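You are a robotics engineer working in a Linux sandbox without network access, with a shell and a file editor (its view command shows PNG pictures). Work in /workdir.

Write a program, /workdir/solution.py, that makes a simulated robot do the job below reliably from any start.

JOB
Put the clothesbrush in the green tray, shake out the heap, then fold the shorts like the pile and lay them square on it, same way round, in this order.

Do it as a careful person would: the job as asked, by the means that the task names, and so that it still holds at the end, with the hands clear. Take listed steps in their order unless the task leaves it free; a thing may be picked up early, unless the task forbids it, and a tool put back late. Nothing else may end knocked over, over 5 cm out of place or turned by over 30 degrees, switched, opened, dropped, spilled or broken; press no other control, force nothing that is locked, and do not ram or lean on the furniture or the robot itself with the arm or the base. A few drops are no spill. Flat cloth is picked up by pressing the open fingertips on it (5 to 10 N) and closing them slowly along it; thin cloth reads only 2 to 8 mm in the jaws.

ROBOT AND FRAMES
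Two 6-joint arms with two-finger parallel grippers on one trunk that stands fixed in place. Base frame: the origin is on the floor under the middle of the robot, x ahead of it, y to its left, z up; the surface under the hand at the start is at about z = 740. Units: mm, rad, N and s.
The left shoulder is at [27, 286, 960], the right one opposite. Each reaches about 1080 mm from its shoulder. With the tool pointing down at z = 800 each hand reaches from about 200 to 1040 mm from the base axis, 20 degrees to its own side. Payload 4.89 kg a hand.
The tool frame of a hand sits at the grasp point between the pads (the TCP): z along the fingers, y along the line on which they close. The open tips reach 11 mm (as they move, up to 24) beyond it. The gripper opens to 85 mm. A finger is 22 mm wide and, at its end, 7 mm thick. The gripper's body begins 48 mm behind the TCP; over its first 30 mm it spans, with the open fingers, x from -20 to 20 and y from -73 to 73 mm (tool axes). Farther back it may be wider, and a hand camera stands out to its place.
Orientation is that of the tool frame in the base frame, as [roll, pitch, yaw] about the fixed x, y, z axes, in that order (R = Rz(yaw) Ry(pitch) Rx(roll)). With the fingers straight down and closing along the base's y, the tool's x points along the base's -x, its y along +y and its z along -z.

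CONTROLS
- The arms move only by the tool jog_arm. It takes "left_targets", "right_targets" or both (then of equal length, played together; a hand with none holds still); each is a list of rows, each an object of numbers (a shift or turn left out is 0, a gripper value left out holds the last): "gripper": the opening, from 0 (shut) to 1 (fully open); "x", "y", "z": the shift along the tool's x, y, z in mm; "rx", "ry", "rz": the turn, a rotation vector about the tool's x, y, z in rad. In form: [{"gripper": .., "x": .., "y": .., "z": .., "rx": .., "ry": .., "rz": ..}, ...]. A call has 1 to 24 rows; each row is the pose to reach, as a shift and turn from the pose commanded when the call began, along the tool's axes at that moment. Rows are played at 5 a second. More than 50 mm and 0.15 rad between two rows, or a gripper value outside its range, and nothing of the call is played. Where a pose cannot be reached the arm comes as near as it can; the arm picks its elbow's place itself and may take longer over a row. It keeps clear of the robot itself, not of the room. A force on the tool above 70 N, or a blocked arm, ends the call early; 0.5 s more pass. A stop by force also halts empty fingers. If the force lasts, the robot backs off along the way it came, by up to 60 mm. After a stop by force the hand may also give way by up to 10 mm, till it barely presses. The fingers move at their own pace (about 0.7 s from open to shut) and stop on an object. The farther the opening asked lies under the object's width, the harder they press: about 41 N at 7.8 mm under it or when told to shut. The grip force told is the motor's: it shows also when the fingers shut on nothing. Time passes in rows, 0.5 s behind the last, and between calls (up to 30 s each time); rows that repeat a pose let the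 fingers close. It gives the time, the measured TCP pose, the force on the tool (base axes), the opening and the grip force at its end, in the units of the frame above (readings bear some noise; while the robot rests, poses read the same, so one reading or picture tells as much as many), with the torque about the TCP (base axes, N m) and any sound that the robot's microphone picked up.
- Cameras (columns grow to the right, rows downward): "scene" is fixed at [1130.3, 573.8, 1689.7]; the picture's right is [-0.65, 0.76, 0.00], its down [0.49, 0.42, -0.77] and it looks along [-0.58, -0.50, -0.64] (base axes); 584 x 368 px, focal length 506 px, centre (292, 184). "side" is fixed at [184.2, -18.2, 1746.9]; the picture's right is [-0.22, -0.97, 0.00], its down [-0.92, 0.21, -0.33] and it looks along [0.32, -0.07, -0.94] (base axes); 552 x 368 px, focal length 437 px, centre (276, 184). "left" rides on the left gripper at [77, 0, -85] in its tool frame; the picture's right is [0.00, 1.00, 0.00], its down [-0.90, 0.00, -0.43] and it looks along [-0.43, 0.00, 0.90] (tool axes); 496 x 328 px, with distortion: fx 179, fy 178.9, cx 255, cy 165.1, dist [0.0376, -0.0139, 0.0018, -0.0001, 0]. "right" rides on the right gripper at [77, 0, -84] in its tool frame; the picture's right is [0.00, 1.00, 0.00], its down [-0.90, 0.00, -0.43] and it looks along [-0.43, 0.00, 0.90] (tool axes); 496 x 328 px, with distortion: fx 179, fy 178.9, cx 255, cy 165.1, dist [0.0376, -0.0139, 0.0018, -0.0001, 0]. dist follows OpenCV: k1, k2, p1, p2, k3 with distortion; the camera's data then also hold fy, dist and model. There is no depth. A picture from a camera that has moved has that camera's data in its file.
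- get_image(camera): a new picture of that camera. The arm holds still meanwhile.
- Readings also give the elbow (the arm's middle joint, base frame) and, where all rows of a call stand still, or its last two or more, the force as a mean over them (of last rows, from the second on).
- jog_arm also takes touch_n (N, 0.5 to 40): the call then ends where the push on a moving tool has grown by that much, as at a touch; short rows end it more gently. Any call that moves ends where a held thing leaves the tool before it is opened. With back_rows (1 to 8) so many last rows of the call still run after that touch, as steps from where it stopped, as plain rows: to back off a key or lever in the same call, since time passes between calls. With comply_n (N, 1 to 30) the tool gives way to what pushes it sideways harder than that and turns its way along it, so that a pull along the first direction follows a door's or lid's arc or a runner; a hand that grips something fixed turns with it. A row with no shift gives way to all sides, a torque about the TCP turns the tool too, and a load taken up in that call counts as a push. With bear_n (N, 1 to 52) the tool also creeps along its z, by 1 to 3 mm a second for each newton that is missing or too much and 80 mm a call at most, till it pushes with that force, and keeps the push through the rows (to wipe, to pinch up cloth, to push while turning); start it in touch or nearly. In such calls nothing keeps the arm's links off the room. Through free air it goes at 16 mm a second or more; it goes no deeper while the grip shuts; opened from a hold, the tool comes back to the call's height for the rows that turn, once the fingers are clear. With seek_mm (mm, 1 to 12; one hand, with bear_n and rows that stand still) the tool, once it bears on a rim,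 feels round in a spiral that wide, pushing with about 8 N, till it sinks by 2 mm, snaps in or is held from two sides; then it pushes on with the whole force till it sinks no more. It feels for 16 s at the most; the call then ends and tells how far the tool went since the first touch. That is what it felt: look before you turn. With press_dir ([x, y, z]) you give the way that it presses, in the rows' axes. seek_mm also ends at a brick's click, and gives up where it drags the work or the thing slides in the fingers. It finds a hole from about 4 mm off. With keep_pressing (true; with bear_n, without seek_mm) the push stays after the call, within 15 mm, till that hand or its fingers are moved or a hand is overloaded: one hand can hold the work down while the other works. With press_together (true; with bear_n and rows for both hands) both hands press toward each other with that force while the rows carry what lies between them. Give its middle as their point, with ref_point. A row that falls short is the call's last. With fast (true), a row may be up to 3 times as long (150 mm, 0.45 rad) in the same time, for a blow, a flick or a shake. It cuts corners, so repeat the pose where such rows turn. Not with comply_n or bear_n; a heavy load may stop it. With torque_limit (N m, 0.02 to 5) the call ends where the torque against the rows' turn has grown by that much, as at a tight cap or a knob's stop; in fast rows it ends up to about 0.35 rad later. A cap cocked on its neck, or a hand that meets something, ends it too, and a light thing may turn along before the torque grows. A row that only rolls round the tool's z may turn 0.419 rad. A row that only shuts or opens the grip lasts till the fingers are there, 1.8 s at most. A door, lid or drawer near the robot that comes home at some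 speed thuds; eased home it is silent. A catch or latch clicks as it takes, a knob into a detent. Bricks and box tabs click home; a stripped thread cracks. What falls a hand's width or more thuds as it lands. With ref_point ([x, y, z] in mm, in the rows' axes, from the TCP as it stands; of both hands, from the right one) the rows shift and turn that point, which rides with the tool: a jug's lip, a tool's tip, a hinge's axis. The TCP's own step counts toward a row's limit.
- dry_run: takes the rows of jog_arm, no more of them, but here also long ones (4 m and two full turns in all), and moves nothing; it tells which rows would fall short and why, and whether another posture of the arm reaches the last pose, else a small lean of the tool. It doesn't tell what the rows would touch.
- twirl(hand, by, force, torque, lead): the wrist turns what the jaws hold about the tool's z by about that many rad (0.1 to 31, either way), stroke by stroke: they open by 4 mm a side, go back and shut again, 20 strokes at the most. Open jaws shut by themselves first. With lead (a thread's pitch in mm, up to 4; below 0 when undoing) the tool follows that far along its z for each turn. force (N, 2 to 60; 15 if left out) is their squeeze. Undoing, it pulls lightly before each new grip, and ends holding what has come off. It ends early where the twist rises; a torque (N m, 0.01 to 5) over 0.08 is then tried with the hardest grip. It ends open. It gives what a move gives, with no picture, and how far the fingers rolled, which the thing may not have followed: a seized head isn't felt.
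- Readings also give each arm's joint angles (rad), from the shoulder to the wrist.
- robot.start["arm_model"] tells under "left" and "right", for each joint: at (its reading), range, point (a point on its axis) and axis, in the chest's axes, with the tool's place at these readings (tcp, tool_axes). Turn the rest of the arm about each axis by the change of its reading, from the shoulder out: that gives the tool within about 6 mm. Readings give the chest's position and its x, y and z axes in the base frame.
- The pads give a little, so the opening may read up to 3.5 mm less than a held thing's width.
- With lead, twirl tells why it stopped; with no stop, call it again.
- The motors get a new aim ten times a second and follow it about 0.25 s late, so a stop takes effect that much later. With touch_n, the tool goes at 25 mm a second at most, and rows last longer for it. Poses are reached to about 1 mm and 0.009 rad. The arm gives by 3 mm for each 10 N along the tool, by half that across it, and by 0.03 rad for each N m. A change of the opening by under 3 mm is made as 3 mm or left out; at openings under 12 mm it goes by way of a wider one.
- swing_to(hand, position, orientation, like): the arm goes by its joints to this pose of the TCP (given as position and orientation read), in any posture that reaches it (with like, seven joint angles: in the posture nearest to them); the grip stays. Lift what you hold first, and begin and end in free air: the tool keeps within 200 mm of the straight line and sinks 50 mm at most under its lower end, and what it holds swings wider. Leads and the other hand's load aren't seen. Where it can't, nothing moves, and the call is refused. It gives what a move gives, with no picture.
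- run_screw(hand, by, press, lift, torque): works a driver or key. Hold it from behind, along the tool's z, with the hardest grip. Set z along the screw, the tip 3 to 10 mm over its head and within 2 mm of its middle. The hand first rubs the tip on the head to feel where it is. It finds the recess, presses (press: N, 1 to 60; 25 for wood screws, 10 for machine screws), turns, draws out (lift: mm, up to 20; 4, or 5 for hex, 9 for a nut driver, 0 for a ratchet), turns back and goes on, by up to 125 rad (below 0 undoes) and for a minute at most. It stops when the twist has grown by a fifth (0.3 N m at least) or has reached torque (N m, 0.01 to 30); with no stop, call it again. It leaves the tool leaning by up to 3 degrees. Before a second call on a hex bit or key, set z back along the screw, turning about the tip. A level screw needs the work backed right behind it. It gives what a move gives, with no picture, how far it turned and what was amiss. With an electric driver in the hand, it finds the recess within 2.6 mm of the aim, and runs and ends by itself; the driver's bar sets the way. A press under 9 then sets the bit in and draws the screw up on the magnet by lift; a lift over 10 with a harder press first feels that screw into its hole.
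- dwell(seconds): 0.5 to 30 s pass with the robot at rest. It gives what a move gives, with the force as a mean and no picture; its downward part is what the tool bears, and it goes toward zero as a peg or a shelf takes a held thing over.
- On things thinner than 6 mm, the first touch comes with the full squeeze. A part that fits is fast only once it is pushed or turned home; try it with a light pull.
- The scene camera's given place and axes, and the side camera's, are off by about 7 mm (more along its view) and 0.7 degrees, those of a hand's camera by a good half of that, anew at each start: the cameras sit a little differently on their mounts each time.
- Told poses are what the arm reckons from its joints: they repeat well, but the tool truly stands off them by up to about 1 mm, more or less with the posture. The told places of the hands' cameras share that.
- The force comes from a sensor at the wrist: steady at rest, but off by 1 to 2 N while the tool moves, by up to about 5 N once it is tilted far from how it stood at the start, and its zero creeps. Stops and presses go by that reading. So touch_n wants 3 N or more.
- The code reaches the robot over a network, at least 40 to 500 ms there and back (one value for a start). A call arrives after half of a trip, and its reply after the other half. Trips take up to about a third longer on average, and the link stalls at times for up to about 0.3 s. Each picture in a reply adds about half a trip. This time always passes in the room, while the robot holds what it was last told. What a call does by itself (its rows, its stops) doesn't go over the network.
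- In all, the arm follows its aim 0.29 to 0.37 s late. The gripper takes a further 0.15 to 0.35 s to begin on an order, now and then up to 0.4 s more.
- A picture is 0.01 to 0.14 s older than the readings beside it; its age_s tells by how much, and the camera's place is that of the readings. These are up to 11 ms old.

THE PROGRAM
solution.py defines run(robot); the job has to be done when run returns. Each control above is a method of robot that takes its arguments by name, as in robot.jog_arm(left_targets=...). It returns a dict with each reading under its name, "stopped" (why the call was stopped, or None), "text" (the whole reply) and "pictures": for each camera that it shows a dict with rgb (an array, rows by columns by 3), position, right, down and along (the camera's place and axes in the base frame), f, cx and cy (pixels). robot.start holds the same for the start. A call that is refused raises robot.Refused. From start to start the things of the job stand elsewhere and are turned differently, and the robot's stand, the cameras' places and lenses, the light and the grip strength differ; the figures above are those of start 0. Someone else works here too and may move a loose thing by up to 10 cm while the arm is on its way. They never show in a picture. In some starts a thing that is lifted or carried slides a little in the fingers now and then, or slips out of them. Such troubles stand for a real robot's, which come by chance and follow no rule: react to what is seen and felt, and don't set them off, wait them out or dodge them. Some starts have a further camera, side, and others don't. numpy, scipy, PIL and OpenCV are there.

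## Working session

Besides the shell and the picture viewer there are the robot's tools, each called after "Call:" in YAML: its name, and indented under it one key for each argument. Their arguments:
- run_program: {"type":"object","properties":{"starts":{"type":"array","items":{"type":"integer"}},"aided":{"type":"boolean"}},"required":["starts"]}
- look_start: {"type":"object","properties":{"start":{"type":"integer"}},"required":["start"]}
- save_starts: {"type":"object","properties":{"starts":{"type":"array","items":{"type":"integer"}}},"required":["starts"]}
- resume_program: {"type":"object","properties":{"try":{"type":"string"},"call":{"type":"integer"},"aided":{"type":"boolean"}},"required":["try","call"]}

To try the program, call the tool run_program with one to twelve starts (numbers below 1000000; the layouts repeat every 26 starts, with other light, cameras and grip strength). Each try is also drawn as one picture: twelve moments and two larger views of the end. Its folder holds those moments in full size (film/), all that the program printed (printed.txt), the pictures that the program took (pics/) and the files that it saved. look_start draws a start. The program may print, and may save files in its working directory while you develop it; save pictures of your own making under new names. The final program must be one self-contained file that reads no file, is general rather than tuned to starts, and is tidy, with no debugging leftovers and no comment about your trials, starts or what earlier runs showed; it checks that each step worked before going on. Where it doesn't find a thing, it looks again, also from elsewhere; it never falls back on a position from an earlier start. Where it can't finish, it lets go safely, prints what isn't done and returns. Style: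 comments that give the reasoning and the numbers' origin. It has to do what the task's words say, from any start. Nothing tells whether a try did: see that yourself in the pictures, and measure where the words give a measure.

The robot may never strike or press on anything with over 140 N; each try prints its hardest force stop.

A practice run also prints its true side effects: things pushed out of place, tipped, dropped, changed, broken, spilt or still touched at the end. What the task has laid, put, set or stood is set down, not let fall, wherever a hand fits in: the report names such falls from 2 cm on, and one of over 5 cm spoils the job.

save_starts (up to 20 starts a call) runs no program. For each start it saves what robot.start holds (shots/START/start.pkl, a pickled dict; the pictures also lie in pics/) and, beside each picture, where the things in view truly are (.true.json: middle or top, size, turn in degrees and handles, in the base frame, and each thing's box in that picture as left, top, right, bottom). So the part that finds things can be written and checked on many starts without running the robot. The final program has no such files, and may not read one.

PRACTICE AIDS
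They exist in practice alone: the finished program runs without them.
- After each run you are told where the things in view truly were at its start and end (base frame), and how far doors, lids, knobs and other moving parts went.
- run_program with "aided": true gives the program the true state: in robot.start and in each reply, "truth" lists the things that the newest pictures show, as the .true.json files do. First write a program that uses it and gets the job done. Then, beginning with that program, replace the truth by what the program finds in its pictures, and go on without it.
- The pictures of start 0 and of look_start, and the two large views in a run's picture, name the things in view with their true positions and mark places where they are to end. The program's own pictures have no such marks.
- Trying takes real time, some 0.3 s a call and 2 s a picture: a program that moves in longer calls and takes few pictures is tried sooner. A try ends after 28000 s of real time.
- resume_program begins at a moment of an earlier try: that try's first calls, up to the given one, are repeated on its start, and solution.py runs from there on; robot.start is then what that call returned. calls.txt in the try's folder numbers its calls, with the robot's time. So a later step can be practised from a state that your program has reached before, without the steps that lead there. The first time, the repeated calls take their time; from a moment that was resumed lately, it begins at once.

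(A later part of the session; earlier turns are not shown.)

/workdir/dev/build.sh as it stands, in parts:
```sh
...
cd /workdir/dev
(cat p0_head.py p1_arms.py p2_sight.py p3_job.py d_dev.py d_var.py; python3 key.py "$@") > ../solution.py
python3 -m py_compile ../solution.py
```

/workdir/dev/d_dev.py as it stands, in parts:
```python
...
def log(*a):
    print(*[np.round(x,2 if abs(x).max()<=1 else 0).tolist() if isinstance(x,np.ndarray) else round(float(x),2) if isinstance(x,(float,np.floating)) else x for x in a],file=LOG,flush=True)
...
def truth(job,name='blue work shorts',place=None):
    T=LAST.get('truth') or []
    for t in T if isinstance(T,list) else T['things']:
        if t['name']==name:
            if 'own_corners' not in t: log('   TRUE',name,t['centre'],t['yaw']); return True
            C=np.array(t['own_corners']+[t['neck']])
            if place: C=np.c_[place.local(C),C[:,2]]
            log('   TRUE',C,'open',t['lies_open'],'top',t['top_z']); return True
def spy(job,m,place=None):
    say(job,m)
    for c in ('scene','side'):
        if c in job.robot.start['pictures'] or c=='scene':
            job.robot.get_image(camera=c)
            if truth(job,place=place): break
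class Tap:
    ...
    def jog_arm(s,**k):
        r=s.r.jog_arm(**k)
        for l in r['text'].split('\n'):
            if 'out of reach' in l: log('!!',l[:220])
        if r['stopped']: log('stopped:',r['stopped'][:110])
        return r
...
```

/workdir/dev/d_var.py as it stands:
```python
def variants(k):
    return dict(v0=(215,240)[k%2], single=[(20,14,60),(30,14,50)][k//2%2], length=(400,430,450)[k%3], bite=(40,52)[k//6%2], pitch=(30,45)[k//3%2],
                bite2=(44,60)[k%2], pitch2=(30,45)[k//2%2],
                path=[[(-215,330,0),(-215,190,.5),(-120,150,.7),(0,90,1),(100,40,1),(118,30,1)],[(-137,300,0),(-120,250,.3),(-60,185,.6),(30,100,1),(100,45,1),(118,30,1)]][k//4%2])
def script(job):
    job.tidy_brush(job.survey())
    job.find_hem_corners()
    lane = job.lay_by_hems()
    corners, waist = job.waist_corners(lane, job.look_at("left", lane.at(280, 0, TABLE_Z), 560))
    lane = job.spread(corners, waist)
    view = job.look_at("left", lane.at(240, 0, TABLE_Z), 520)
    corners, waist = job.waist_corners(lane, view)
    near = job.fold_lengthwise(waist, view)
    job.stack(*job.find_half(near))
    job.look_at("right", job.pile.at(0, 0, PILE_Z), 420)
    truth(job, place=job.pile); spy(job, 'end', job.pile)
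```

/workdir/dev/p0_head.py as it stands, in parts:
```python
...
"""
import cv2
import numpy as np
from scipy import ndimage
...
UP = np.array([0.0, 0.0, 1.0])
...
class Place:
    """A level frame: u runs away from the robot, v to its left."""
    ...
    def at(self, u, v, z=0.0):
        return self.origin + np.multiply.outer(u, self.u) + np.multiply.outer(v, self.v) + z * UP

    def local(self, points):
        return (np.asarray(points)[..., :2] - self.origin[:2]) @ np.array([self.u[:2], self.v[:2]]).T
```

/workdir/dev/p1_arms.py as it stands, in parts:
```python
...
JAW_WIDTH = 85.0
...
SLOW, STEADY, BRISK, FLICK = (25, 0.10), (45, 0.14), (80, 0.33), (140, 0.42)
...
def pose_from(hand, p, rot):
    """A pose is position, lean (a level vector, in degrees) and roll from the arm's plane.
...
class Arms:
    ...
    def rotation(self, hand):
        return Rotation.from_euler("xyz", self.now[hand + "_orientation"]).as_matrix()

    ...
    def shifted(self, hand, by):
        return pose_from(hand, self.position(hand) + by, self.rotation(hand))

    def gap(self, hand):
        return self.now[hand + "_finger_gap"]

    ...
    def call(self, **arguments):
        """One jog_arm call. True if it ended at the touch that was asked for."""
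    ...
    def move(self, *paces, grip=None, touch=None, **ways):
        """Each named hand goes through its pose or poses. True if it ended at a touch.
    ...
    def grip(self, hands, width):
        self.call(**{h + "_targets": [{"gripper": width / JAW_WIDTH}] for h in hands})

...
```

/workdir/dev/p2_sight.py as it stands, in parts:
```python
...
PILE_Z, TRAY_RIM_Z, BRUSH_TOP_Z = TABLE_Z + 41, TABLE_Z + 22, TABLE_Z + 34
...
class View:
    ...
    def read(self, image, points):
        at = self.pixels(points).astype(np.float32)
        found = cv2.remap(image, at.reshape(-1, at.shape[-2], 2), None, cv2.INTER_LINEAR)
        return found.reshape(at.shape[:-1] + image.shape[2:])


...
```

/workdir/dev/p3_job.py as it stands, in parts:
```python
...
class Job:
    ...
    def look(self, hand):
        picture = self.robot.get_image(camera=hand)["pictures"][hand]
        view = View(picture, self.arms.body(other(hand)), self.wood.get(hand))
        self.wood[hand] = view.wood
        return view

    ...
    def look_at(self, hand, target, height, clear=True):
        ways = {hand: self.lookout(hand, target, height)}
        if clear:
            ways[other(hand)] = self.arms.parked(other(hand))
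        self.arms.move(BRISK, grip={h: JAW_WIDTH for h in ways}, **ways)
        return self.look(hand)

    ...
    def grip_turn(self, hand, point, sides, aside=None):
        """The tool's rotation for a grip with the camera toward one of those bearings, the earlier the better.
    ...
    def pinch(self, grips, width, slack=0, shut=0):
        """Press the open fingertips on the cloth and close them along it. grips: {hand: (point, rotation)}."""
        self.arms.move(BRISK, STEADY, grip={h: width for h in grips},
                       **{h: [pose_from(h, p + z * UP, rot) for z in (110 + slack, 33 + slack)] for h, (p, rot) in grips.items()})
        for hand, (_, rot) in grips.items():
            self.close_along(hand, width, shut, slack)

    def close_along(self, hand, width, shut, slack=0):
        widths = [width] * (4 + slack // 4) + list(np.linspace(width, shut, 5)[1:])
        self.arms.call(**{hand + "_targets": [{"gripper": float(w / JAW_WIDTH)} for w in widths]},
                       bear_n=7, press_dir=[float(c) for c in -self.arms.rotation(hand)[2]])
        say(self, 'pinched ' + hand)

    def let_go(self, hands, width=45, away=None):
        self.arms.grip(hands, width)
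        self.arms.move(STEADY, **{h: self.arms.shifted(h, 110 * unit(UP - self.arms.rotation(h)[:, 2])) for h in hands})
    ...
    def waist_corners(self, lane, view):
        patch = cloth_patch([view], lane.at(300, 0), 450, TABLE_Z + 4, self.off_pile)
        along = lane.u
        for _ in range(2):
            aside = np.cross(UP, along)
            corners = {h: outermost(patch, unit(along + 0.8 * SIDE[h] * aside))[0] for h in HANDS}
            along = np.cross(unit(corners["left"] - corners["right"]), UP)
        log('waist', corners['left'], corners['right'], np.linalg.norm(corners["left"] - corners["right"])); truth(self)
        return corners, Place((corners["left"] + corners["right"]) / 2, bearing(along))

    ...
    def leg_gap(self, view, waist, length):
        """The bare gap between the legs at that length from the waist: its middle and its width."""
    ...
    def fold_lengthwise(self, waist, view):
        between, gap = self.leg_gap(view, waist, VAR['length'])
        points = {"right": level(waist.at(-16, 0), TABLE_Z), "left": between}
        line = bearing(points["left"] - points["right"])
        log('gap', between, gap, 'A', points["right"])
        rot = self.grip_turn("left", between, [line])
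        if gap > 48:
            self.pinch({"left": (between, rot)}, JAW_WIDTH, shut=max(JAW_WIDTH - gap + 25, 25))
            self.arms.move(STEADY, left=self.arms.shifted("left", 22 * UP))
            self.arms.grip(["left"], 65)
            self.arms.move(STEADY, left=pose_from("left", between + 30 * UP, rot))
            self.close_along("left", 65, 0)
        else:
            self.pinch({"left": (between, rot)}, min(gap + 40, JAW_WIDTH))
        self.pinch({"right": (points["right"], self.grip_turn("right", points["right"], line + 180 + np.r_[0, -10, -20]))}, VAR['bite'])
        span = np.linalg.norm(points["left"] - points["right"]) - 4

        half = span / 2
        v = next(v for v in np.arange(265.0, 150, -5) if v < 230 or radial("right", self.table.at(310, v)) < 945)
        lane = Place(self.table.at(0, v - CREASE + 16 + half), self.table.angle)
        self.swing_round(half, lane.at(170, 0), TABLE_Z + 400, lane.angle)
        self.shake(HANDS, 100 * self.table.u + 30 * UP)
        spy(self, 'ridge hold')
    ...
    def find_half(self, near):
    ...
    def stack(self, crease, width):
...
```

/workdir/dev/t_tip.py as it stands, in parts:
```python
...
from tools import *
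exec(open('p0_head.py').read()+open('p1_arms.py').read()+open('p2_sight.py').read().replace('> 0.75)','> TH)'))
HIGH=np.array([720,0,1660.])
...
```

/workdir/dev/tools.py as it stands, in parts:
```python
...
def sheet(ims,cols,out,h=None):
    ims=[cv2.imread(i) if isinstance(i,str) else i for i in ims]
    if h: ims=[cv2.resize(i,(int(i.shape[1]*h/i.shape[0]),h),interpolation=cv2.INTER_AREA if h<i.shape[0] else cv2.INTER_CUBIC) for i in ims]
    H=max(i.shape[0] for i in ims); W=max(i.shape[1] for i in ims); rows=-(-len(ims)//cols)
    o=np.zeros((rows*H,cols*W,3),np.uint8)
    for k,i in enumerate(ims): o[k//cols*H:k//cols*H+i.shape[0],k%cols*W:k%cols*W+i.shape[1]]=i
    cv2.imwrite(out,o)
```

View /workdir/v/a.png

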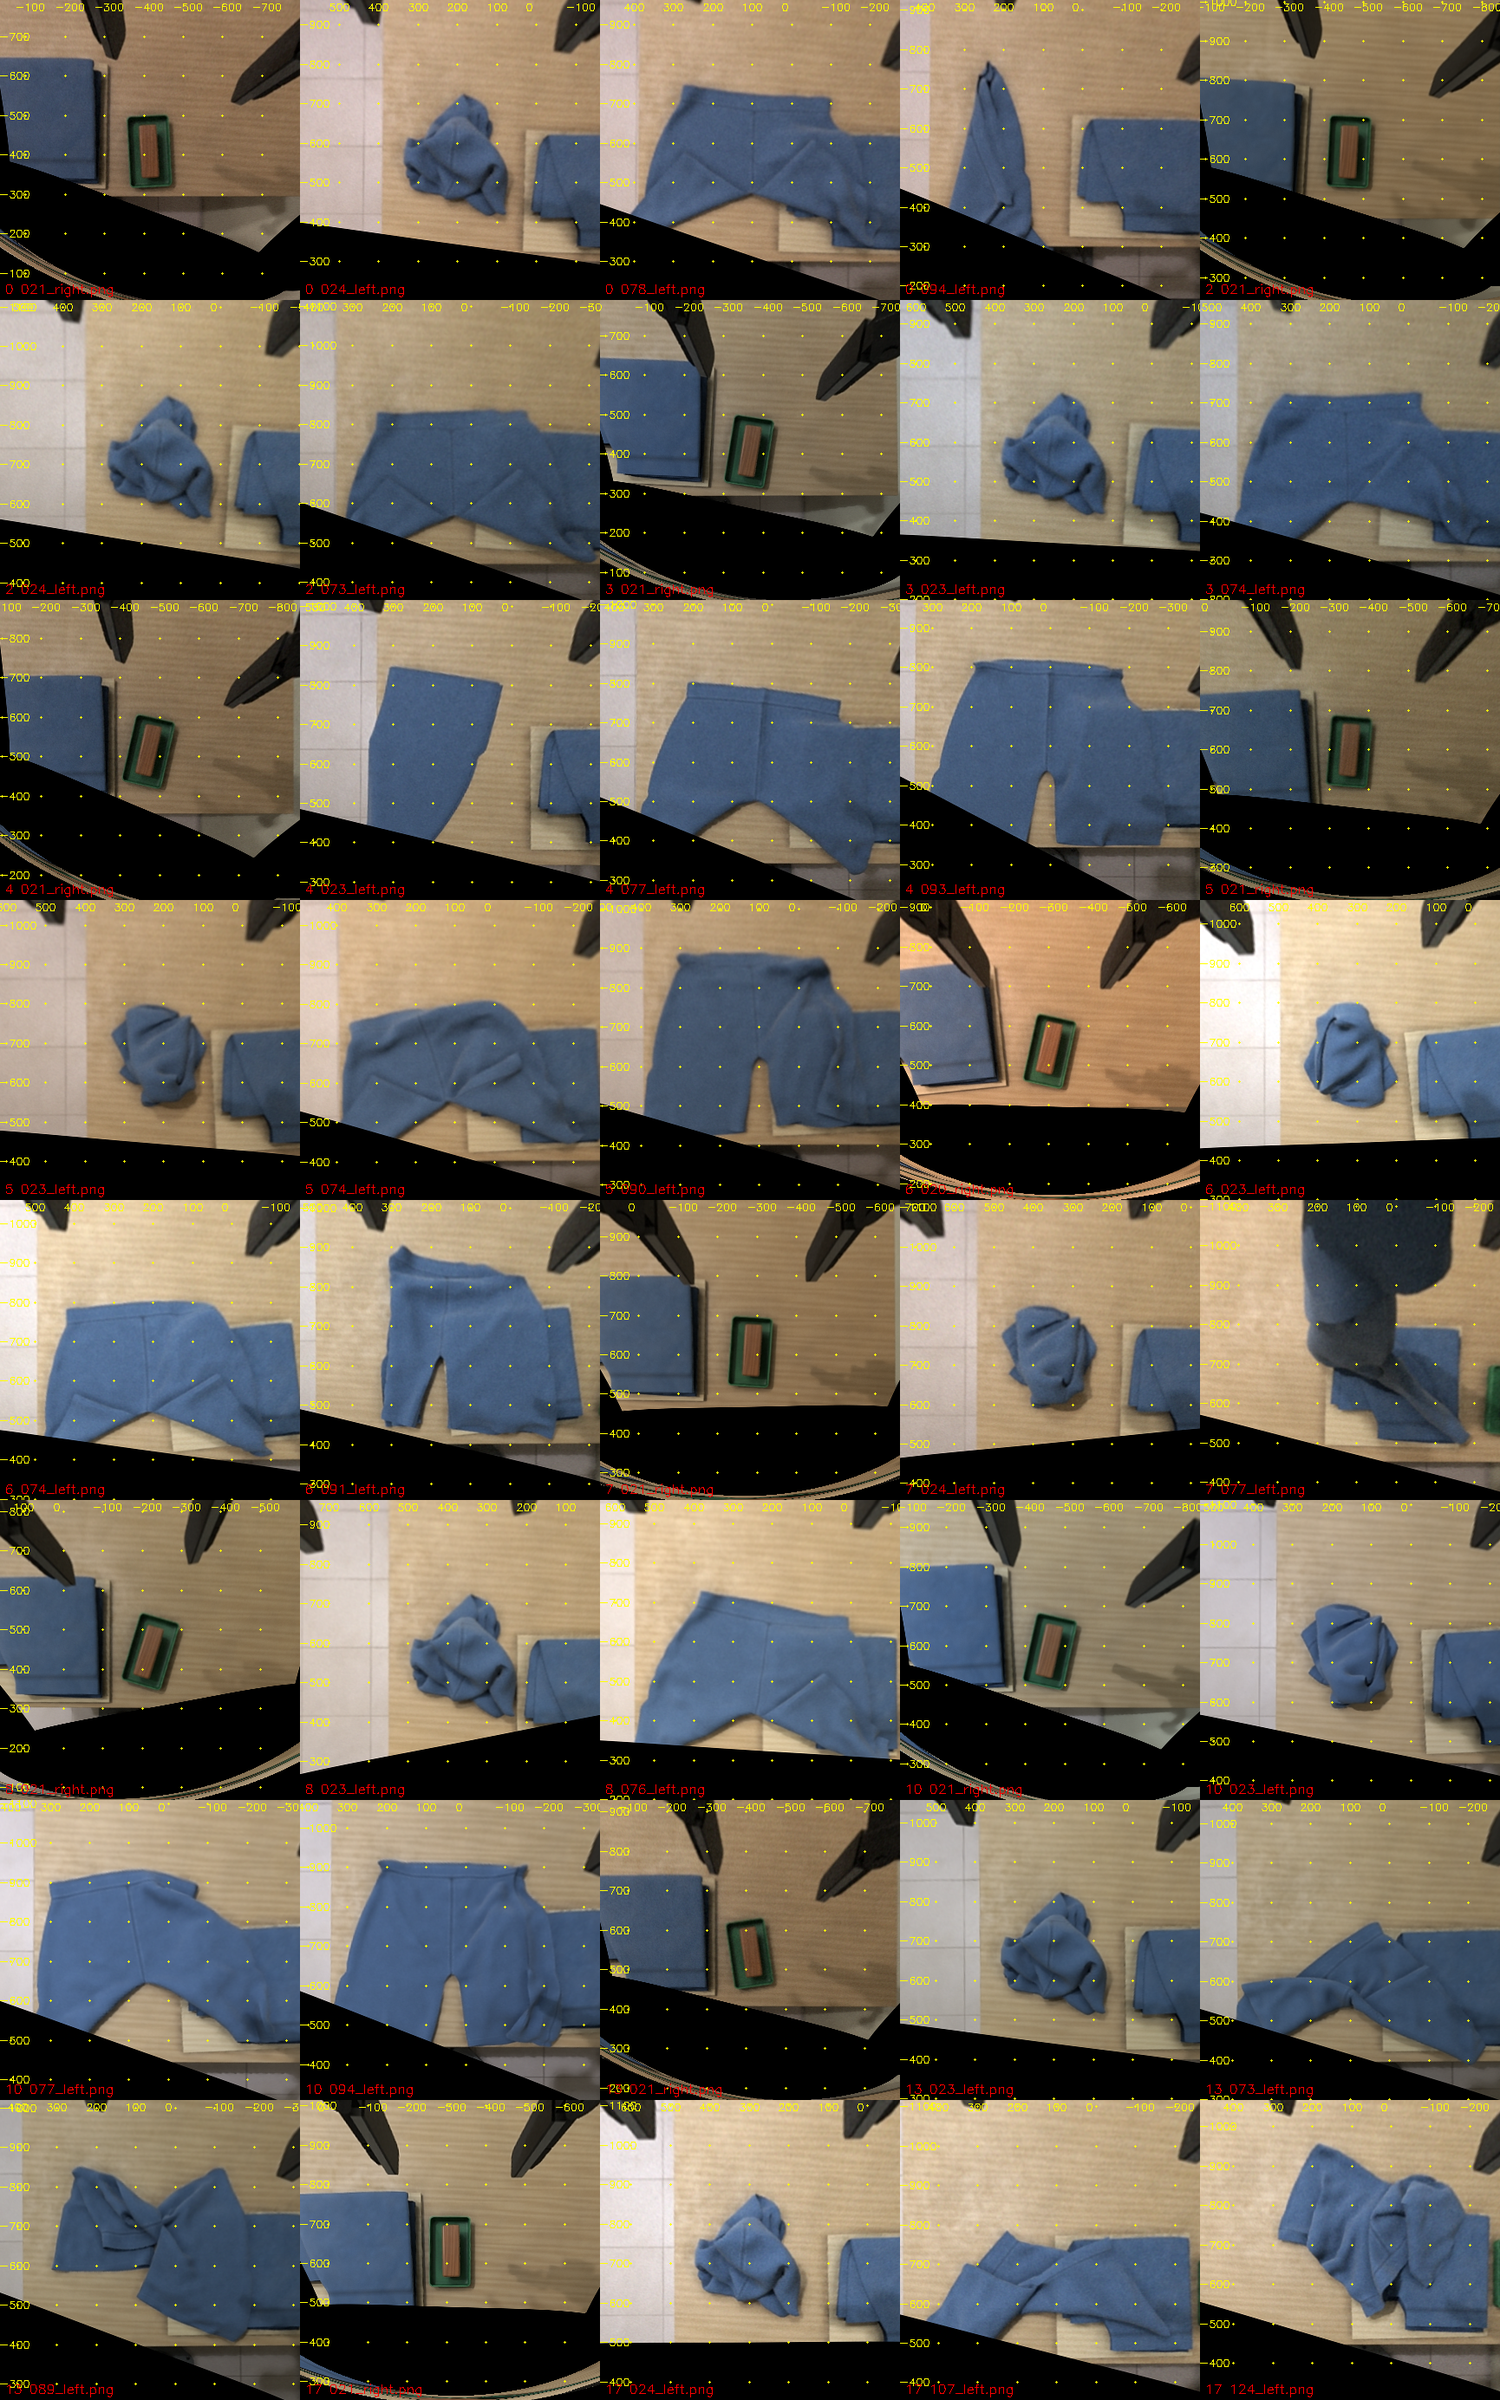

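```bash
cd /workdir/runs; ls 013_start8; tail -12 013_start8/calls.txt | cut -c1-420; echo; tail -22 013_start4/calls.txt | cut -c1-200; grep -h "^pile" 013_start{4,5,10}/log.txt
```

```text
calls.txt
film
film.png
log.txt
pics
printed.txt
solution.py
55 91.9 s jog_arm
56 93.1 s jog_arm
57 93.3 s get_image
58 97.0 s jog_arm
59 99.0 s jog_arm
60 100.5 s jog_arm
61 103.2 s jog_arm
62 103.4 s get_image
63 106.6 s jog_arm
64 112.0 s jog_arm
65 129.7 s jog_arm
66 131.0 s jog_arm

57 84.0 s jog_arm
58 84.1 s get_image
59 87.9 s jog_arm
60 89.6 s jog_arm
61 90.9 s jog_arm
62 93.4 s jog_arm
63 93.5 s get_image
64 96.4 s jog_arm
65 101.0 s jog_arm
66 110.2 s jog_arm
67 114.0 s jog_arm
68 116.3 s jog_arm
69 119.7 s jog_arm
70 119.8 s get_image
71 125.6 s jog_arm
72 128.2 s jog_arm
73 129.6 s jog_arm
74 132.3 s jog_arm
75 132.4 s get_image
76 134.7 s jog_arm
77 139.4 s jog_arm
78 140.3 s jog_arm
pile [544.0, -210.0, 0.0] -0.34 0.78 table [342.0, -209.0, 0.0] -0.34 554.0
pile [589.0, -95.0, 0.0] 3.47 0.75 table [400.0, -107.0, 0.0] 0.47 502.0
pile [634.0, -192.0, 0.0] 2.09 0.76 table [444.0, -199.0, 0.0] 0.09 538.0
```

```bash
cd /workdir/dev; python3 - <<'EOF'
s=open('d_dev.py').read()
s=s.replace("        if r['stopped']: log(","        if 'bear_n' in k and VAR.get('text'): log(r['text'][:900])\n        if r['stopped']: log(")
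s+='''def restore(job,line):
    import re
    x=[float(v) for v in re.findall(r'-?\\d+\\.?\\d*',line)]
    job.pile=Place(x[0:2],x[3]); job.table=Place(x[5:7],x[8]); job.left_edge=x[9]; job.strip=(175+job.left_edge)/2
'''
open('d_dev.py','w').write(s)
s=open('p3_job.py').read()
s=s.replace('''            self.arms.move(STEADY, left=self.arms.shifted("left", 22 * UP))
            self.arms.grip(["left"], 65)
''','''            self.arms.grip(["left"], self.arms.gap("left") + 6)
            with suppress(Slipped):
                self.arms.move(STEADY, left=self.arms.shifted("left", 22 * UP))
            self.arms.grip(["left"], 65)
            self.look("left")
''')
s=s.replace('''        self.arms.call(**{hand + "_targets": [{"gripper": float(w / JAW_WIDTH)} for w in widths]},
                       bear_n=7, press_dir=[float(c) for c in -self.arms.rotation(hand)[2]])
''','''        try:
            self.arms.call(**{hand + "_targets": [{"gripper": float(w / JAW_WIDTH)} for w in widths]},
                           bear_n=7, press_dir=[float(c) for c in -self.arms.rotation(hand)[2]])
        except Slipped:
            self.arms.grip([hand], shut)
''')
open('p3_job.py','w').write(s)
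s=open('p0_head.py').read()
s=s.replace("import cv2\n","from contextlib import suppress\n\nimport cv2\n")
open('p0_head.py','w').write(s)
s=open('d_var.py').read()
s+='''
def variant(r): return 0
def script(job):
    VAR.update(text=1,length=430,bite=44,pitch=40,bite2=50,pitch2=40)
    restore(job,'pile [544.0, -210.0, 0.0] -0.34 0.78 table [342.0, -209.0, 0.0] -0.34 554.0')
    lane=Place(job.table.at(0,215),0)
    view = job.look("left")
    corners, waist = job.waist_corners(lane, view)
    near = job.fold_lengthwise(waist, view)
    job.stack(*job.find_half(near))
    job.look_at("right", job.pile.at(0, 0, PILE_Z), 420)
    truth(job, place=job.pile); spy(job, 'end', job.pile)
'''
open('d_res.py','w').write(s)
EOF
cat > res.sh <<'EOF'
#!/bin/bash
cd /workdir/dev
cat p0_head.py p1_arms.py p2_sight.py p3_job.py d_dev.py d_res.py > ../solution.py
python3 -m py_compile ../solution.py
EOF
chmod +x res.sh; ./res.sh
```

```text
(no output)
```

Call:
resume_program:
  try: "013_start4"
  call: 75
  aided: true

```text
start 4: the program ran to its end; ended at 211 s after 30 calls; force stops 0; side effects: none; picture: runs/014_start4/film.png
truly, at the start (base frame, mm): clothesbrush middle [763.0, -146.0, 757.0], turned 81.0 degrees; brush tray top [510.0, -471.0, 744.0], turned 77.0 degrees; blue work shorts middle [600.0, 239.0, 742.0], its own corners (two of the hem, then the upper outer ends) [[805.0, 23.0, 742.0], [808.0, 33.0, 748.0], [354.0, 226.0, 751.0], [353.0, 222.0, 744.0]], the middle of its top edge [386.0, 391.0, 691.0], 50% lying open; folded blue shorts middle [549.0, -209.0, 773.0], turned 91.0 degrees; green tray middle [510.0, -471.0, 751.0], turned 77.0 degrees; folded blue shorts middle [556.0, -207.0, 757.0], turned 89.0 degrees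; plywood board middle [545.0, -215.0, 744.0], turned 90.0 degrees
truly, at the end (base frame, mm): clothesbrush middle [511.0, -470.0, 761.0], turned -12.0 degrees; brush tray top [510.0, -471.0, 744.0], turned 77.0 degrees; blue work shorts middle [508.0, -286.0, 789.0], its own corners (two of the hem, then the upper outer ends) [[515.0, -115.0, 782.0], [400.0, -386.0, 771.0], [369.0, -313.0, 741.0], [333.0, -285.0, 754.0]], the middle of its top edge [404.0, -455.0, 788.0], 38% lying open; folded blue shorts middle [549.0, -209.0, 773.0], turned 91.0 degrees; folded blue shorts middle [556.0, -207.0, 757.0], turned 89.0 degrees; plywood board middle [545.0, -215.0, 744.0], turned 90.0 degrees
```

```bash
cd /workdir/dev; cut -c1-330 ../runs/014_start4/log.txt | grep -v "^left_\|^right_\|^chest"; ls ../runs/014_start4/pics
```

```text
variant 0 {'v0': 215, 'single': (20, 14, 60), 'length': 400, 'bite': 40, 'pitch': 30, 'bite2': 44, 'pitch2': 30, 'path': [(-215, 330, 0), (-215, 190, 0.5), (-120, 150, 0.7), (0, 90, 1), (100, 40, 1), (118, 30, 1)]}
waist [812.0, 185.0, 744.0] [791.0, -175.0, 744.0] 360.61
   TRUE [[359.0, -272.0, 751.0], [372.0, 322.0, 744.0], [812.0, 193.0, 741.0], [801.0, -183.0, 744.0], [824.0, 2.0, 744.0]] open 0.9 top 789.0
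gap [372.0, 22.0, 740.0] 74.0 A [785.0, 6.0, 740.0]
t: 139.6
left joints allow a turn about the tool's z of: [3.665, -2.443]
pinched left t=140 wall=436 ('l', [373, 22, 765], [-0.2, 0.4, 10.3], 36.8) ('r', [380, -469, 1180], [-0.4, -0.3, 0.0], 85.1)
t: 153.8
left joints allow a turn about the tool's z of: [3.665, -2.443]
pinched left t=154 wall=490 ('l', [373, 22, 767], [0.9, 1.5, 7.1], 6.4) ('r', [380, -469, 1180], [-0.2, -0.3, -0.2], 85.1)
t: 161.5
right joints allow a turn about the tool's z of: [5.76, -0.175]
pinched right t=162 wall=532 ('l', [373, 22, 767], [1.3, 2.2, 4.7], 2.3) ('r', [785, 6, 767], [-1.2, -1.4, 7.4], 8.5)
ridge hold t=168 wall=565 ('l', [514, 198, 1137], [0.0, -1.2, -0.5], 2.3) ('r', [511, -214, 1136], [-0.5, 1.2, -0.6], 3.7)
   TRUE [[408.0, 65.0, 741.0], [382.0, 203.0, 894.0], [518.0, -201.0, 924.0], [491.0, -206.0, 928.0], [513.0, -247.0, 1117.0]] open 0.28 top 1126.0
laid half t=172 wall=583 ('l', [660, 196, 778], [1.7, -2.5, 0.4], 2.3) ('r', [656, -213, 812], [-2.0, 0.0, -0.2], 3.7)
half [149.0, 152.0, 154.0, 154.0, 157.0, 160.0, 163.0, 166.0, 169.0, 172.0, 174.0, 180.0, 180.0] crease -25.41 sides 76.56 334.58
   TRUE [[-7.0, 360.0, 604.0], [182.0, 288.0, 749.0], [-271.0, 218.0, 783.0], [-297.0, 214.0, 790.0], [-296.0, 22.0, 785.0]] open 0.52 top 829.0
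t: 188.0
left joints allow a turn about the tool's z of: [3.665, -2.269]
pinched left t=188 wall=620 ('l', [360, 30, 768], [-1.3, -1.0, 6.9], 3.7) ('r', [579, 30, 778], [-0.1, 0.3, 0.2], 50.4)
t: 196.9
right joints allow a turn about the tool's z of: [5.585, -0.349]
pinched right t=197 wall=662 ('l', [360, 30, 768], [-1.2, -0.8, 6.9], 3.7) ('r', [580, 30, 766], [-1.9, -1.4, 7.1], 6.9)
crease hold t=201 wall=680 ('l', [487, -128, 1118], [0.1, 0.2, -0.5], 3.2) ('r', [482, -347, 1117], [0.3, 0.2, -1.9], 2.3)
   TRUE [[-39.0, 81.0, 960.0], [3.0, -139.0, 797.0], [-81.0, -94.0, 790.0], [-134.0, -58.0, 781.0], [-127.0, -224.0, 849.0]] open 0.18 top 1114.0
laid on pile t=205 wall=699 ('l', [662, -130, 810], [1.2, -2.6, 1.6], 3.7) ('r', [661, -348, 812], [-2.6, -1.0, 0.5], 2.3)
   TRUE [[-30.0, 95.0, 782.0], [-143.0, -177.0, 771.0], [-174.0, -104.0, 741.0], [-211.0, -76.0, 754.0], [-139.0, -246.0, 788.0]] open 0.38 top 819.0
end t=211 wall=712 ('l', [377, 470, 1176], [-0.1, 0.0, -0.5], 85.1) ('r', [562, -207, 1117], [0.1, 0.1, -0.2], 85.1)
   TRUE [[-30.0, 95.0, 782.0], [-143.0, -177.0, 771.0], [-174.0, -104.0, 741.0], [-211.0, -76.0, 754.0], [-139.0, -246.0, 788.0]] open 0.38 top 819.0
095_left.json
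095_left.png
096_left.json
096_left.png
103_left.json
103_left.png
112_scene.json
112_scene.png
118_left.json
118_left.png
124_scene.json
124_scene.png
129_right.json
129_right.png
130_scene.json
130_scene.png
```

View /workdir/runs/014_start4/film.png

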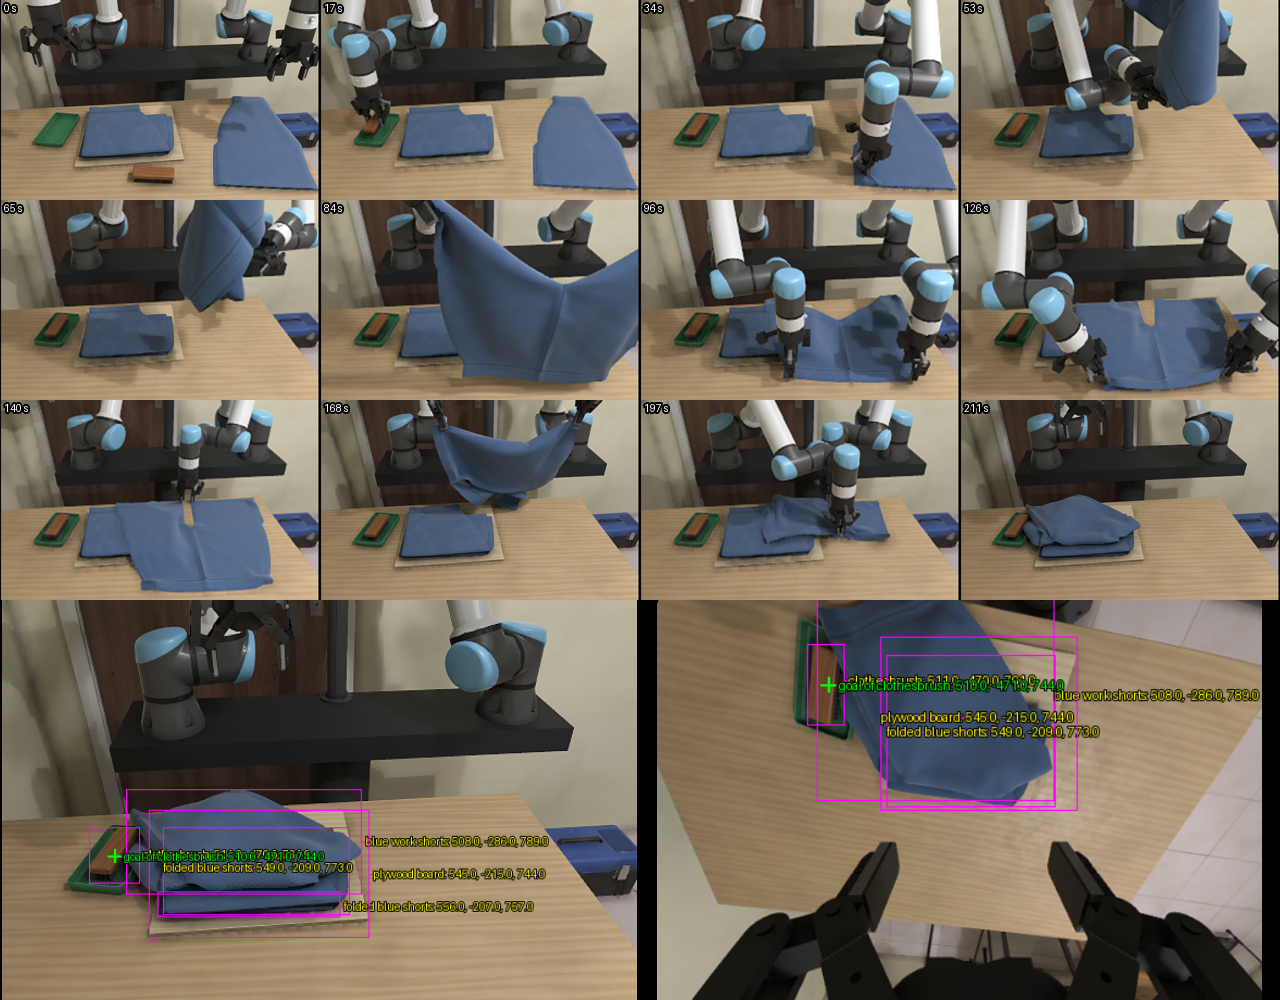

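```bash
cd /workdir/dev; python3 - <<'EOF'
from tools import *
d='../runs/014_start4/pics/'
ims=[cv2.imread(d+f+'.png') for f in ('096_left','103_left','112_scene','118_left','124_scene','129_right')]
sheet(ims,3,'../v/a.png',h=400)
EOF
```

```text
(no output)
```

View /workdir/v/a.png

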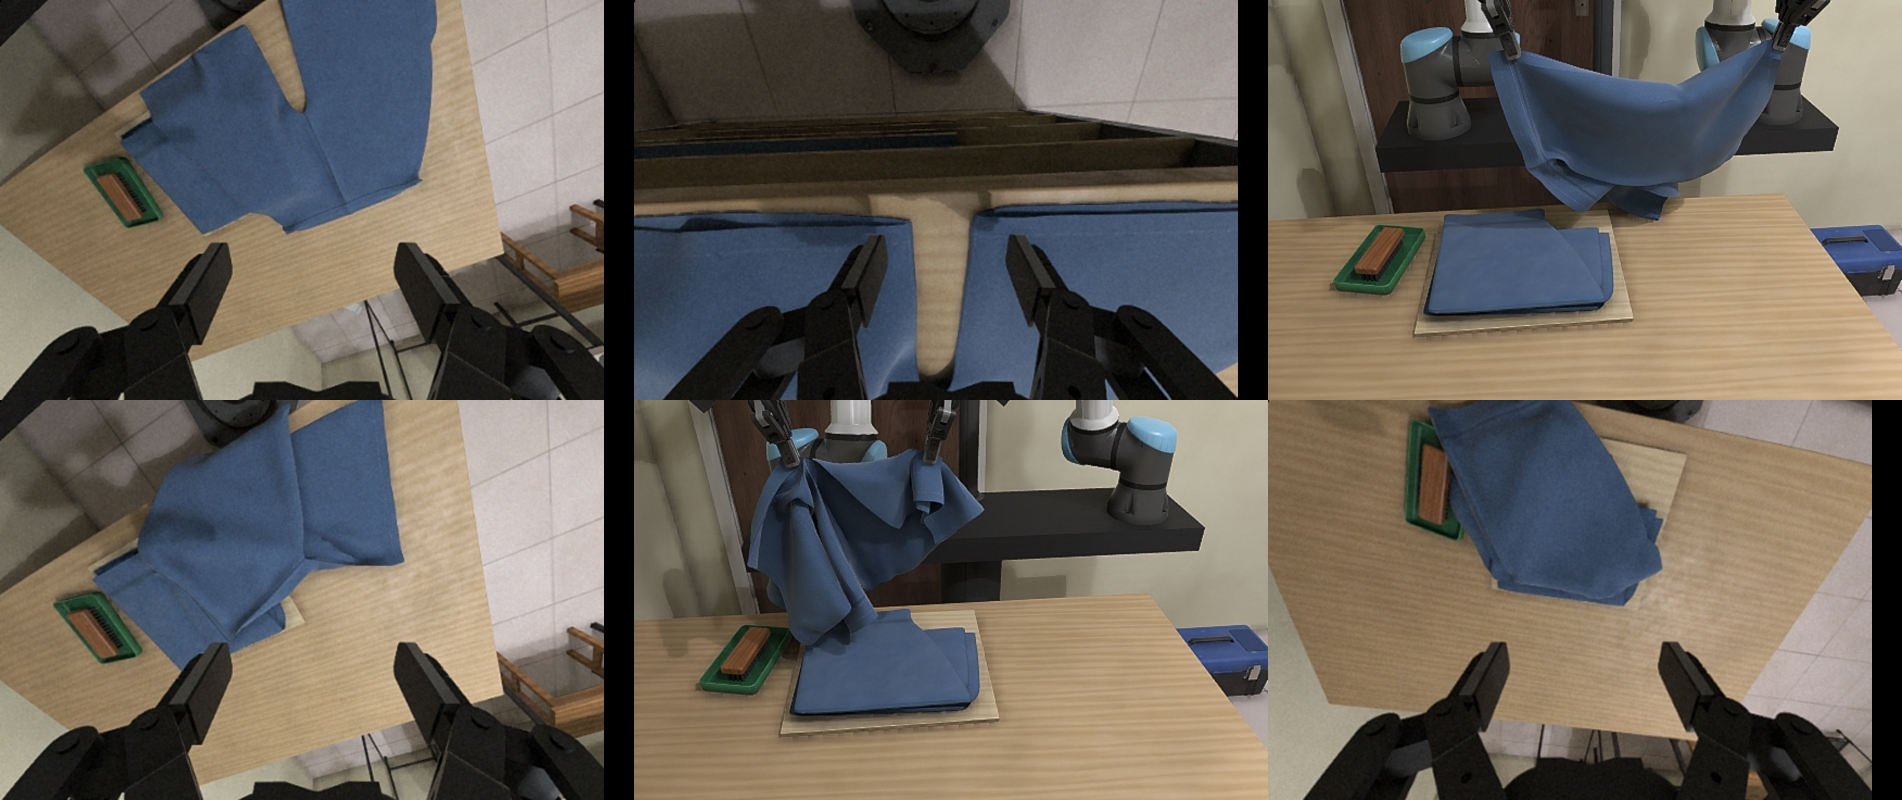

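```bash
cd /workdir/dev; python3 - <<'EOF'
s=open('p3_job.py').read()
a=s.index("        if gap > 48:"); b=s.index('''        self.pinch({"right": (points["right"], self.grip_turn("right", points["right"], line''')
s=s[:a]+'''        if VAR['left'] is not None:
            self.pinch({"left": (between, rot)}, JAW_WIDTH, shut=JAW_WIDTH - gap + VAR['left'])
            self.arms.grip(["left"], self.arms.gap("left") + 4)
            with suppress(Slipped):
                self.arms.move(STEADY, left=self.arms.shifted("left", 22 * UP))
            self.arms.grip(["left"], VAR['second'])
            self.look("left")
            self.arms.move(STEADY, left=pose_from("left", between + 30 * UP, rot))
            self.close_along("left", VAR['second'], 0)
        else:
            self.pinch({"left": (between, rot)}, JAW_WIDTH)
        self.look("left")
'''+s[b:]
s=s.replace("bear_n=7,","bear_n=VAR.get('bear', 7),")
s=s.replace('''        along = lane.u
        for _ in range(2):''','''        along = lane.u
        self.patch = patch
        for _ in range(2):''')
s=s.replace('''        between, gap = self.leg_gap(view, waist, VAR['length'])
''','''        local = waist.local(self.patch)
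        waist = Place(waist.at(local[abs(local[:, 1]) < 15, 0].max(), 0), waist.angle)
        between, gap = self.leg_gap(view, waist, VAR['length'])
''')
open('p3_job.py','w').write(s)
s=open('d_res.py').read()
s=s.replace("def variant(r): return 0\n",'''def variant(r):
    import os
    for k in range(100):
        try: os.mkdir('/tmp/var_a%d'%k); return k
        except FileExistsError: pass
''')
s=s.replace("    VAR.update(text=1,length=430,bite=44,pitch=40,bite2=50,pitch2=40)\n","""    k=int(np.random.default_rng().integers(3))
    VAR.update(length=430,bite=44,pitch=40,bite2=50,pitch2=40,bear=9,path=variants(0)['path'])
    VAR.update([dict(left=12,second=72),dict(left=-5,second=60),dict(left=20,second=85,length=450)][k]); log(VAR)
""")
open('d_res.py','w').write(s)
EOF
./res.sh
```

```text
(no output)
```

Call:
resume_program:
  try: "013_start4"
  call: 75
  aided: true

```text
start 4: the program ran to its end; ended at 174 s after 20 calls; force stops 0; side effects: none; picture: runs/015_start4/film.png
truly, at the start (base frame, mm): clothesbrush middle [763.0, -146.0, 757.0], turned 81.0 degrees; brush tray top [510.0, -471.0, 744.0], turned 77.0 degrees; blue work shorts middle [600.0, 239.0, 742.0], its own corners (two of the hem, then the upper outer ends) [[805.0, 23.0, 742.0], [808.0, 33.0, 748.0], [354.0, 226.0, 751.0], [353.0, 222.0, 744.0]], the middle of its top edge [386.0, 391.0, 691.0], 50% lying open; folded blue shorts middle [549.0, -209.0, 773.0], turned 91.0 degrees; green tray middle [510.0, -471.0, 751.0], turned 77.0 degrees; folded blue shorts middle [556.0, -207.0, 757.0], turned 89.0 degrees; plywood board middle [545.0, -215.0, 744.0], turned 90.0 degrees
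truly, at the end (base frame, mm): clothesbrush middle [511.0, -470.0, 761.0], turned -12.0 degrees; brush tray top [510.0, -471.0, 744.0], turned 77.0 degrees; blue work shorts middle [503.0, 18.0, 761.0], its own corners (two of the hem, then the upper outer ends) [[388.0, 243.0, 743.0], [391.0, 254.0, 742.0], [460.0, -194.0, 783.0], [464.0, -178.0, 799.0]], the middle of its top edge [650.0, -227.0, 787.0], 47% lying open; folded blue shorts middle [549.0, -209.0, 773.0], turned 91.0 degrees; folded blue shorts middle [556.0, -207.0, 757.0], turned 89.0 degrees; plywood board middle [545.0, -215.0, 744.0], turned 90.0 degrees
```

Call:
resume_program:
  try: "013_start4"
  call: 75
  aided: true

```text
start 4: the program ran to its end; ended at 178 s after 20 calls; force stops 0; side effects: none; picture: runs/016_start4/film.png
truly, at the start (base frame, mm): clothesbrush middle [763.0, -146.0, 757.0], turned 81.0 degrees; brush tray top [510.0, -471.0, 744.0], turned 77.0 degrees; blue work shorts middle [600.0, 239.0, 742.0], its own corners (two of the hem, then the upper outer ends) [[805.0, 23.0, 742.0], [808.0, 33.0, 748.0], [354.0, 226.0, 751.0], [353.0, 222.0, 744.0]], the middle of its top edge [386.0, 391.0, 691.0], 50% lying open; folded blue shorts middle [549.0, -209.0, 773.0], turned 91.0 degrees; green tray middle [510.0, -471.0, 751.0], turned 77.0 degrees; folded blue shorts middle [556.0, -207.0, 757.0], turned 89.0 degrees; plywood board middle [545.0, -215.0, 744.0], turned 90.0 degrees
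truly, at the end (base frame, mm): clothesbrush middle [511.0, -470.0, 761.0], turned -12.0 degrees; brush tray top [510.0, -471.0, 744.0], turned 77.0 degrees; blue work shorts middle [505.0, 16.0, 762.0], its own corners (two of the hem, then the upper outer ends) [[387.0, 241.0, 758.0], [394.0, 248.0, 742.0], [465.0, -202.0, 782.0], [467.0, -192.0, 799.0]], the middle of its top edge [657.0, -231.0, 787.0], 47% lying open; folded blue shorts middle [549.0, -209.0, 773.0], turned 91.0 degrees; folded blue shorts middle [556.0, -207.0, 757.0], turned 89.0 degrees; plywood board middle [545.0, -215.0, 744.0], turned 90.0 degrees
```

```bash
cd /workdir/dev; ls -d ../runs/01[5-9]* /tmp/var_a*; for r in 015 016; do cut -c1-250 ../runs/${r}_start4/log.txt | sed -e 's/\.0\b//g' -e "s/[(),']//g"; done
```

```text
../runs/015_start4
../runs/016_start4
/tmp/var_a0
/tmp/var_a1
variant 0 {v0: 215 single: 20 14 60 length: 400 bite: 40 pitch: 30 bite2: 44 pitch2: 30 path: [-215 330 0 -215 190 0.5 -120 150 0.7 0 90 1 100 40 1 118 30 1]}
{v0: 215 single: 20 14 60 length: 430 bite: 44 pitch: 40 bite2: 50 pitch2: 40 path: [-215 330 0 -215 190 0.5 -120 150 0.7 0 90 1 100 40 1 118 30 1] bear: 9 left: -5 second: 60}
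waist [813 186 744] [792 -176 744] 362.58
   TRUE [[359 -272 751] [372 322 744] [812 193 741] [801 -183 744] [824 2 744]] open 0.9 top 789
gap [388 21 740] 68 A [802 5 740]
pinched left t=139 wall=18 l [389 21 766] [-0.2 1.6 12.2] 11.5 r [380 -469 1180] [-0.1 0.2 0.1] 85.1
pinched left t=150 wall=54 l [389 20 766] [-0.6 -2.2 10.5] 3.7 r [380 -469 1180] [-0.4 0.2 0.3] 85.1
pinched right t=158 wall=100 l [389 20 767] [0.1 -2.1 9.2] 3.7 r [801 4 766] [0.2 -0.7 8.7] 8.5
ridge hold t=164 wall=125 l [516 199 1135] [0.1 -1.1 -0.9] 3.7 r [512 -210 1135] [-0.2 0.5 -1.4] 3.7
   TRUE [[460 254 859] [481 250 858] [499 -186 930] [475 -172 935] [510 -228 1121]] open 0.16 top 1130
laid half t=168 wall=148 l [659 196 779] [1.4 -2.5 0] 3.7 r [656 -212 813] [-1.5 -0.2 0] 3.7
half [161 164 166 169 175 175 178 184 187 190 192 198 180] crease -10.28 sides 58.51 286.58
   TRUE [[187 287 743] [198 284 742] [-249 212 783] [-233 208 799] [-281 22 787]] open 0.47 top 812
Traceback most recent call last:
  File "solution.py" line 860 in run
    scriptjob
    ~~~~~~^^^^^
  File "solution.py" line 940 in script
    job.stack*job.find_halfnear
    ~~~~~~~~~^^^^^^^^^^^^^^^^^^^^^^
  File "solution.py" line 845 in stack
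    self.pinch{h: points[h] self.grip_turnh points[h] [crease.angle + 90 * SIDE[h]] for h in HANDS} VAR[bite2]
    ~~~~~~~~~~^^^^^^^^^^^^^^^^^^^^^^^^^^^^^^^^^^^^^^^^^^^^^^^^^^^^^^^^^^^^^^^^^^^^^^^^^^^^^^^^^^^^^^^^^^^^^^^^^^^^^^^^^^^^
  File "solution.py" line 555 in pinch
    self.arms.moveBRISK STEADY grip={h: width for h in grips}
    ~~~~~~~~~~~~~~^^^^^^^^^^^^^^^^^^^^^^^^^^^^^^^^^^^^^^^^^^^^^^^
                   **{h: [pose_fromh p + z * UP rot for z in 110 + slack 33 + slack] for h p rot in grips.items}
                   ^^^^^^^^^^^^^^^^^^^^^^^^^^^^^^^^^^^^^^^^^^^^^^^^^^^^^^^^^^^^^^^^^^^^^^^^^^^^^^^^^^^^^^^^^^^^^^^^^^^^^^^^^^^
  File "solution.py" line 225 in move
    rows = self.pathways paces
  File "solution.py" line 217 in path
    raise Troublef"the arms would meet near {bodies[0][-1 :3].round} {bodies[1][-1 :3].round}"
<run_path>.Trouble: the arms would meet near [407.  92. 845.] [597.  -2. 845.]

variant 1 {v0: 240 single: 20 14 60 length: 430 bite: 40 pitch: 30 bite2: 60 pitch2: 30 path: [-215 330 0 -215 190 0.5 -120 150 0.7 0 90 1 100 40 1 118 30 1]}
{v0: 240 single: 20 14 60 length: 430 bite: 44 pitch: 40 bite2: 50 pitch2: 40 path: [-215 330 0 -215 190 0.5 -120 150 0.7 0 90 1 100 40 1 118 30 1] bear: 9 left: 12 second: 72}
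waist [813 186 744] [792 -176 744] 362.58
   TRUE [[359 -272 751] [372 322 744] [812 193 741] [801 -183 744] [824 2 744]] open 0.9 top 789
gap [388 21 740] 68 A [802 5 740]
pinched left t=139 wall=20 l [389 21 765] [0.2 0.8 9.8] 29.9 r [380 -469 1180] [-0.1 -0.4 -0.2] 85.1
pinched left t=154 wall=76 l [390 20 766] [-0.2 -1 9.2] 6.4 r [380 -469 1180] [-0.1 -0.1 -0.1] 85.1
pinched right t=162 wall=133 l [390 20 766] [0.3 -0.8 8.7] 6 r [801 4 766] [-0.1 -2.8 9.5] 3.7
ridge hold t=168 wall=161 l [513 199 1136] [-0.7 -0.8 -0.4] 2.8 r [511 -211 1136] [-0.8 0.2 -1] 3.2
   TRUE [[350 255 917] [378 249 908] [435 -196 954] [398 -178 981] [510 -231 1123]] open 0.34 top 1133
laid half t=172 wall=182 l [658 195 777] [1.6 -2.2 0.5] 2.8 r [658 -213 812] [-1.8 -0.2 -0.2] 3.2
half [161 164 166 166 169 172 175 178 181 184 186 189 174] crease -16.28 sides 55.47 286.63
   TRUE [[185 288 758] [192 281 742] [-257 207 782] [-247 205 799] [-285 15 787]] open 0.47 top 808
Traceback most recent call last:
  File "solution.py" line 860 in run
    scriptjob
    ~~~~~~^^^^^
  File "solution.py" line 940 in script
    job.stack*job.find_halfnear
    ~~~~~~~~~^^^^^^^^^^^^^^^^^^^^^^
  File "solution.py" line 845 in stack
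    self.pinch{h: points[h] self.grip_turnh points[h] [crease.angle + 90 * SIDE[h]] for h in HANDS} VAR[bite2]
    ~~~~~~~~~~^^^^^^^^^^^^^^^^^^^^^^^^^^^^^^^^^^^^^^^^^^^^^^^^^^^^^^^^^^^^^^^^^^^^^^^^^^^^^^^^^^^^^^^^^^^^^^^^^^^^^^^^^^^^
  File "solution.py" line 555 in pinch
    self.arms.moveBRISK STEADY grip={h: width for h in grips}
    ~~~~~~~~~~~~~~^^^^^^^^^^^^^^^^^^^^^^^^^^^^^^^^^^^^^^^^^^^^^^^
                   **{h: [pose_fromh p + z * UP rot for z in 110 + slack 33 + slack] for h p rot in grips.items}
                   ^^^^^^^^^^^^^^^^^^^^^^^^^^^^^^^^^^^^^^^^^^^^^^^^^^^^^^^^^^^^^^^^^^^^^^^^^^^^^^^^^^^^^^^^^^^^^^^^^^^^^^^^^^^
  File "solution.py" line 225 in move
    rows = self.pathways paces
  File "solution.py" line 217 in path
    raise Troublef"the arms would meet near {bodies[0][-1 :3].round} {bodies[1][-1 :3].round}"
<run_path>.Trouble: the arms would meet near [407.  86. 845.] [600.  -8. 845.]
```

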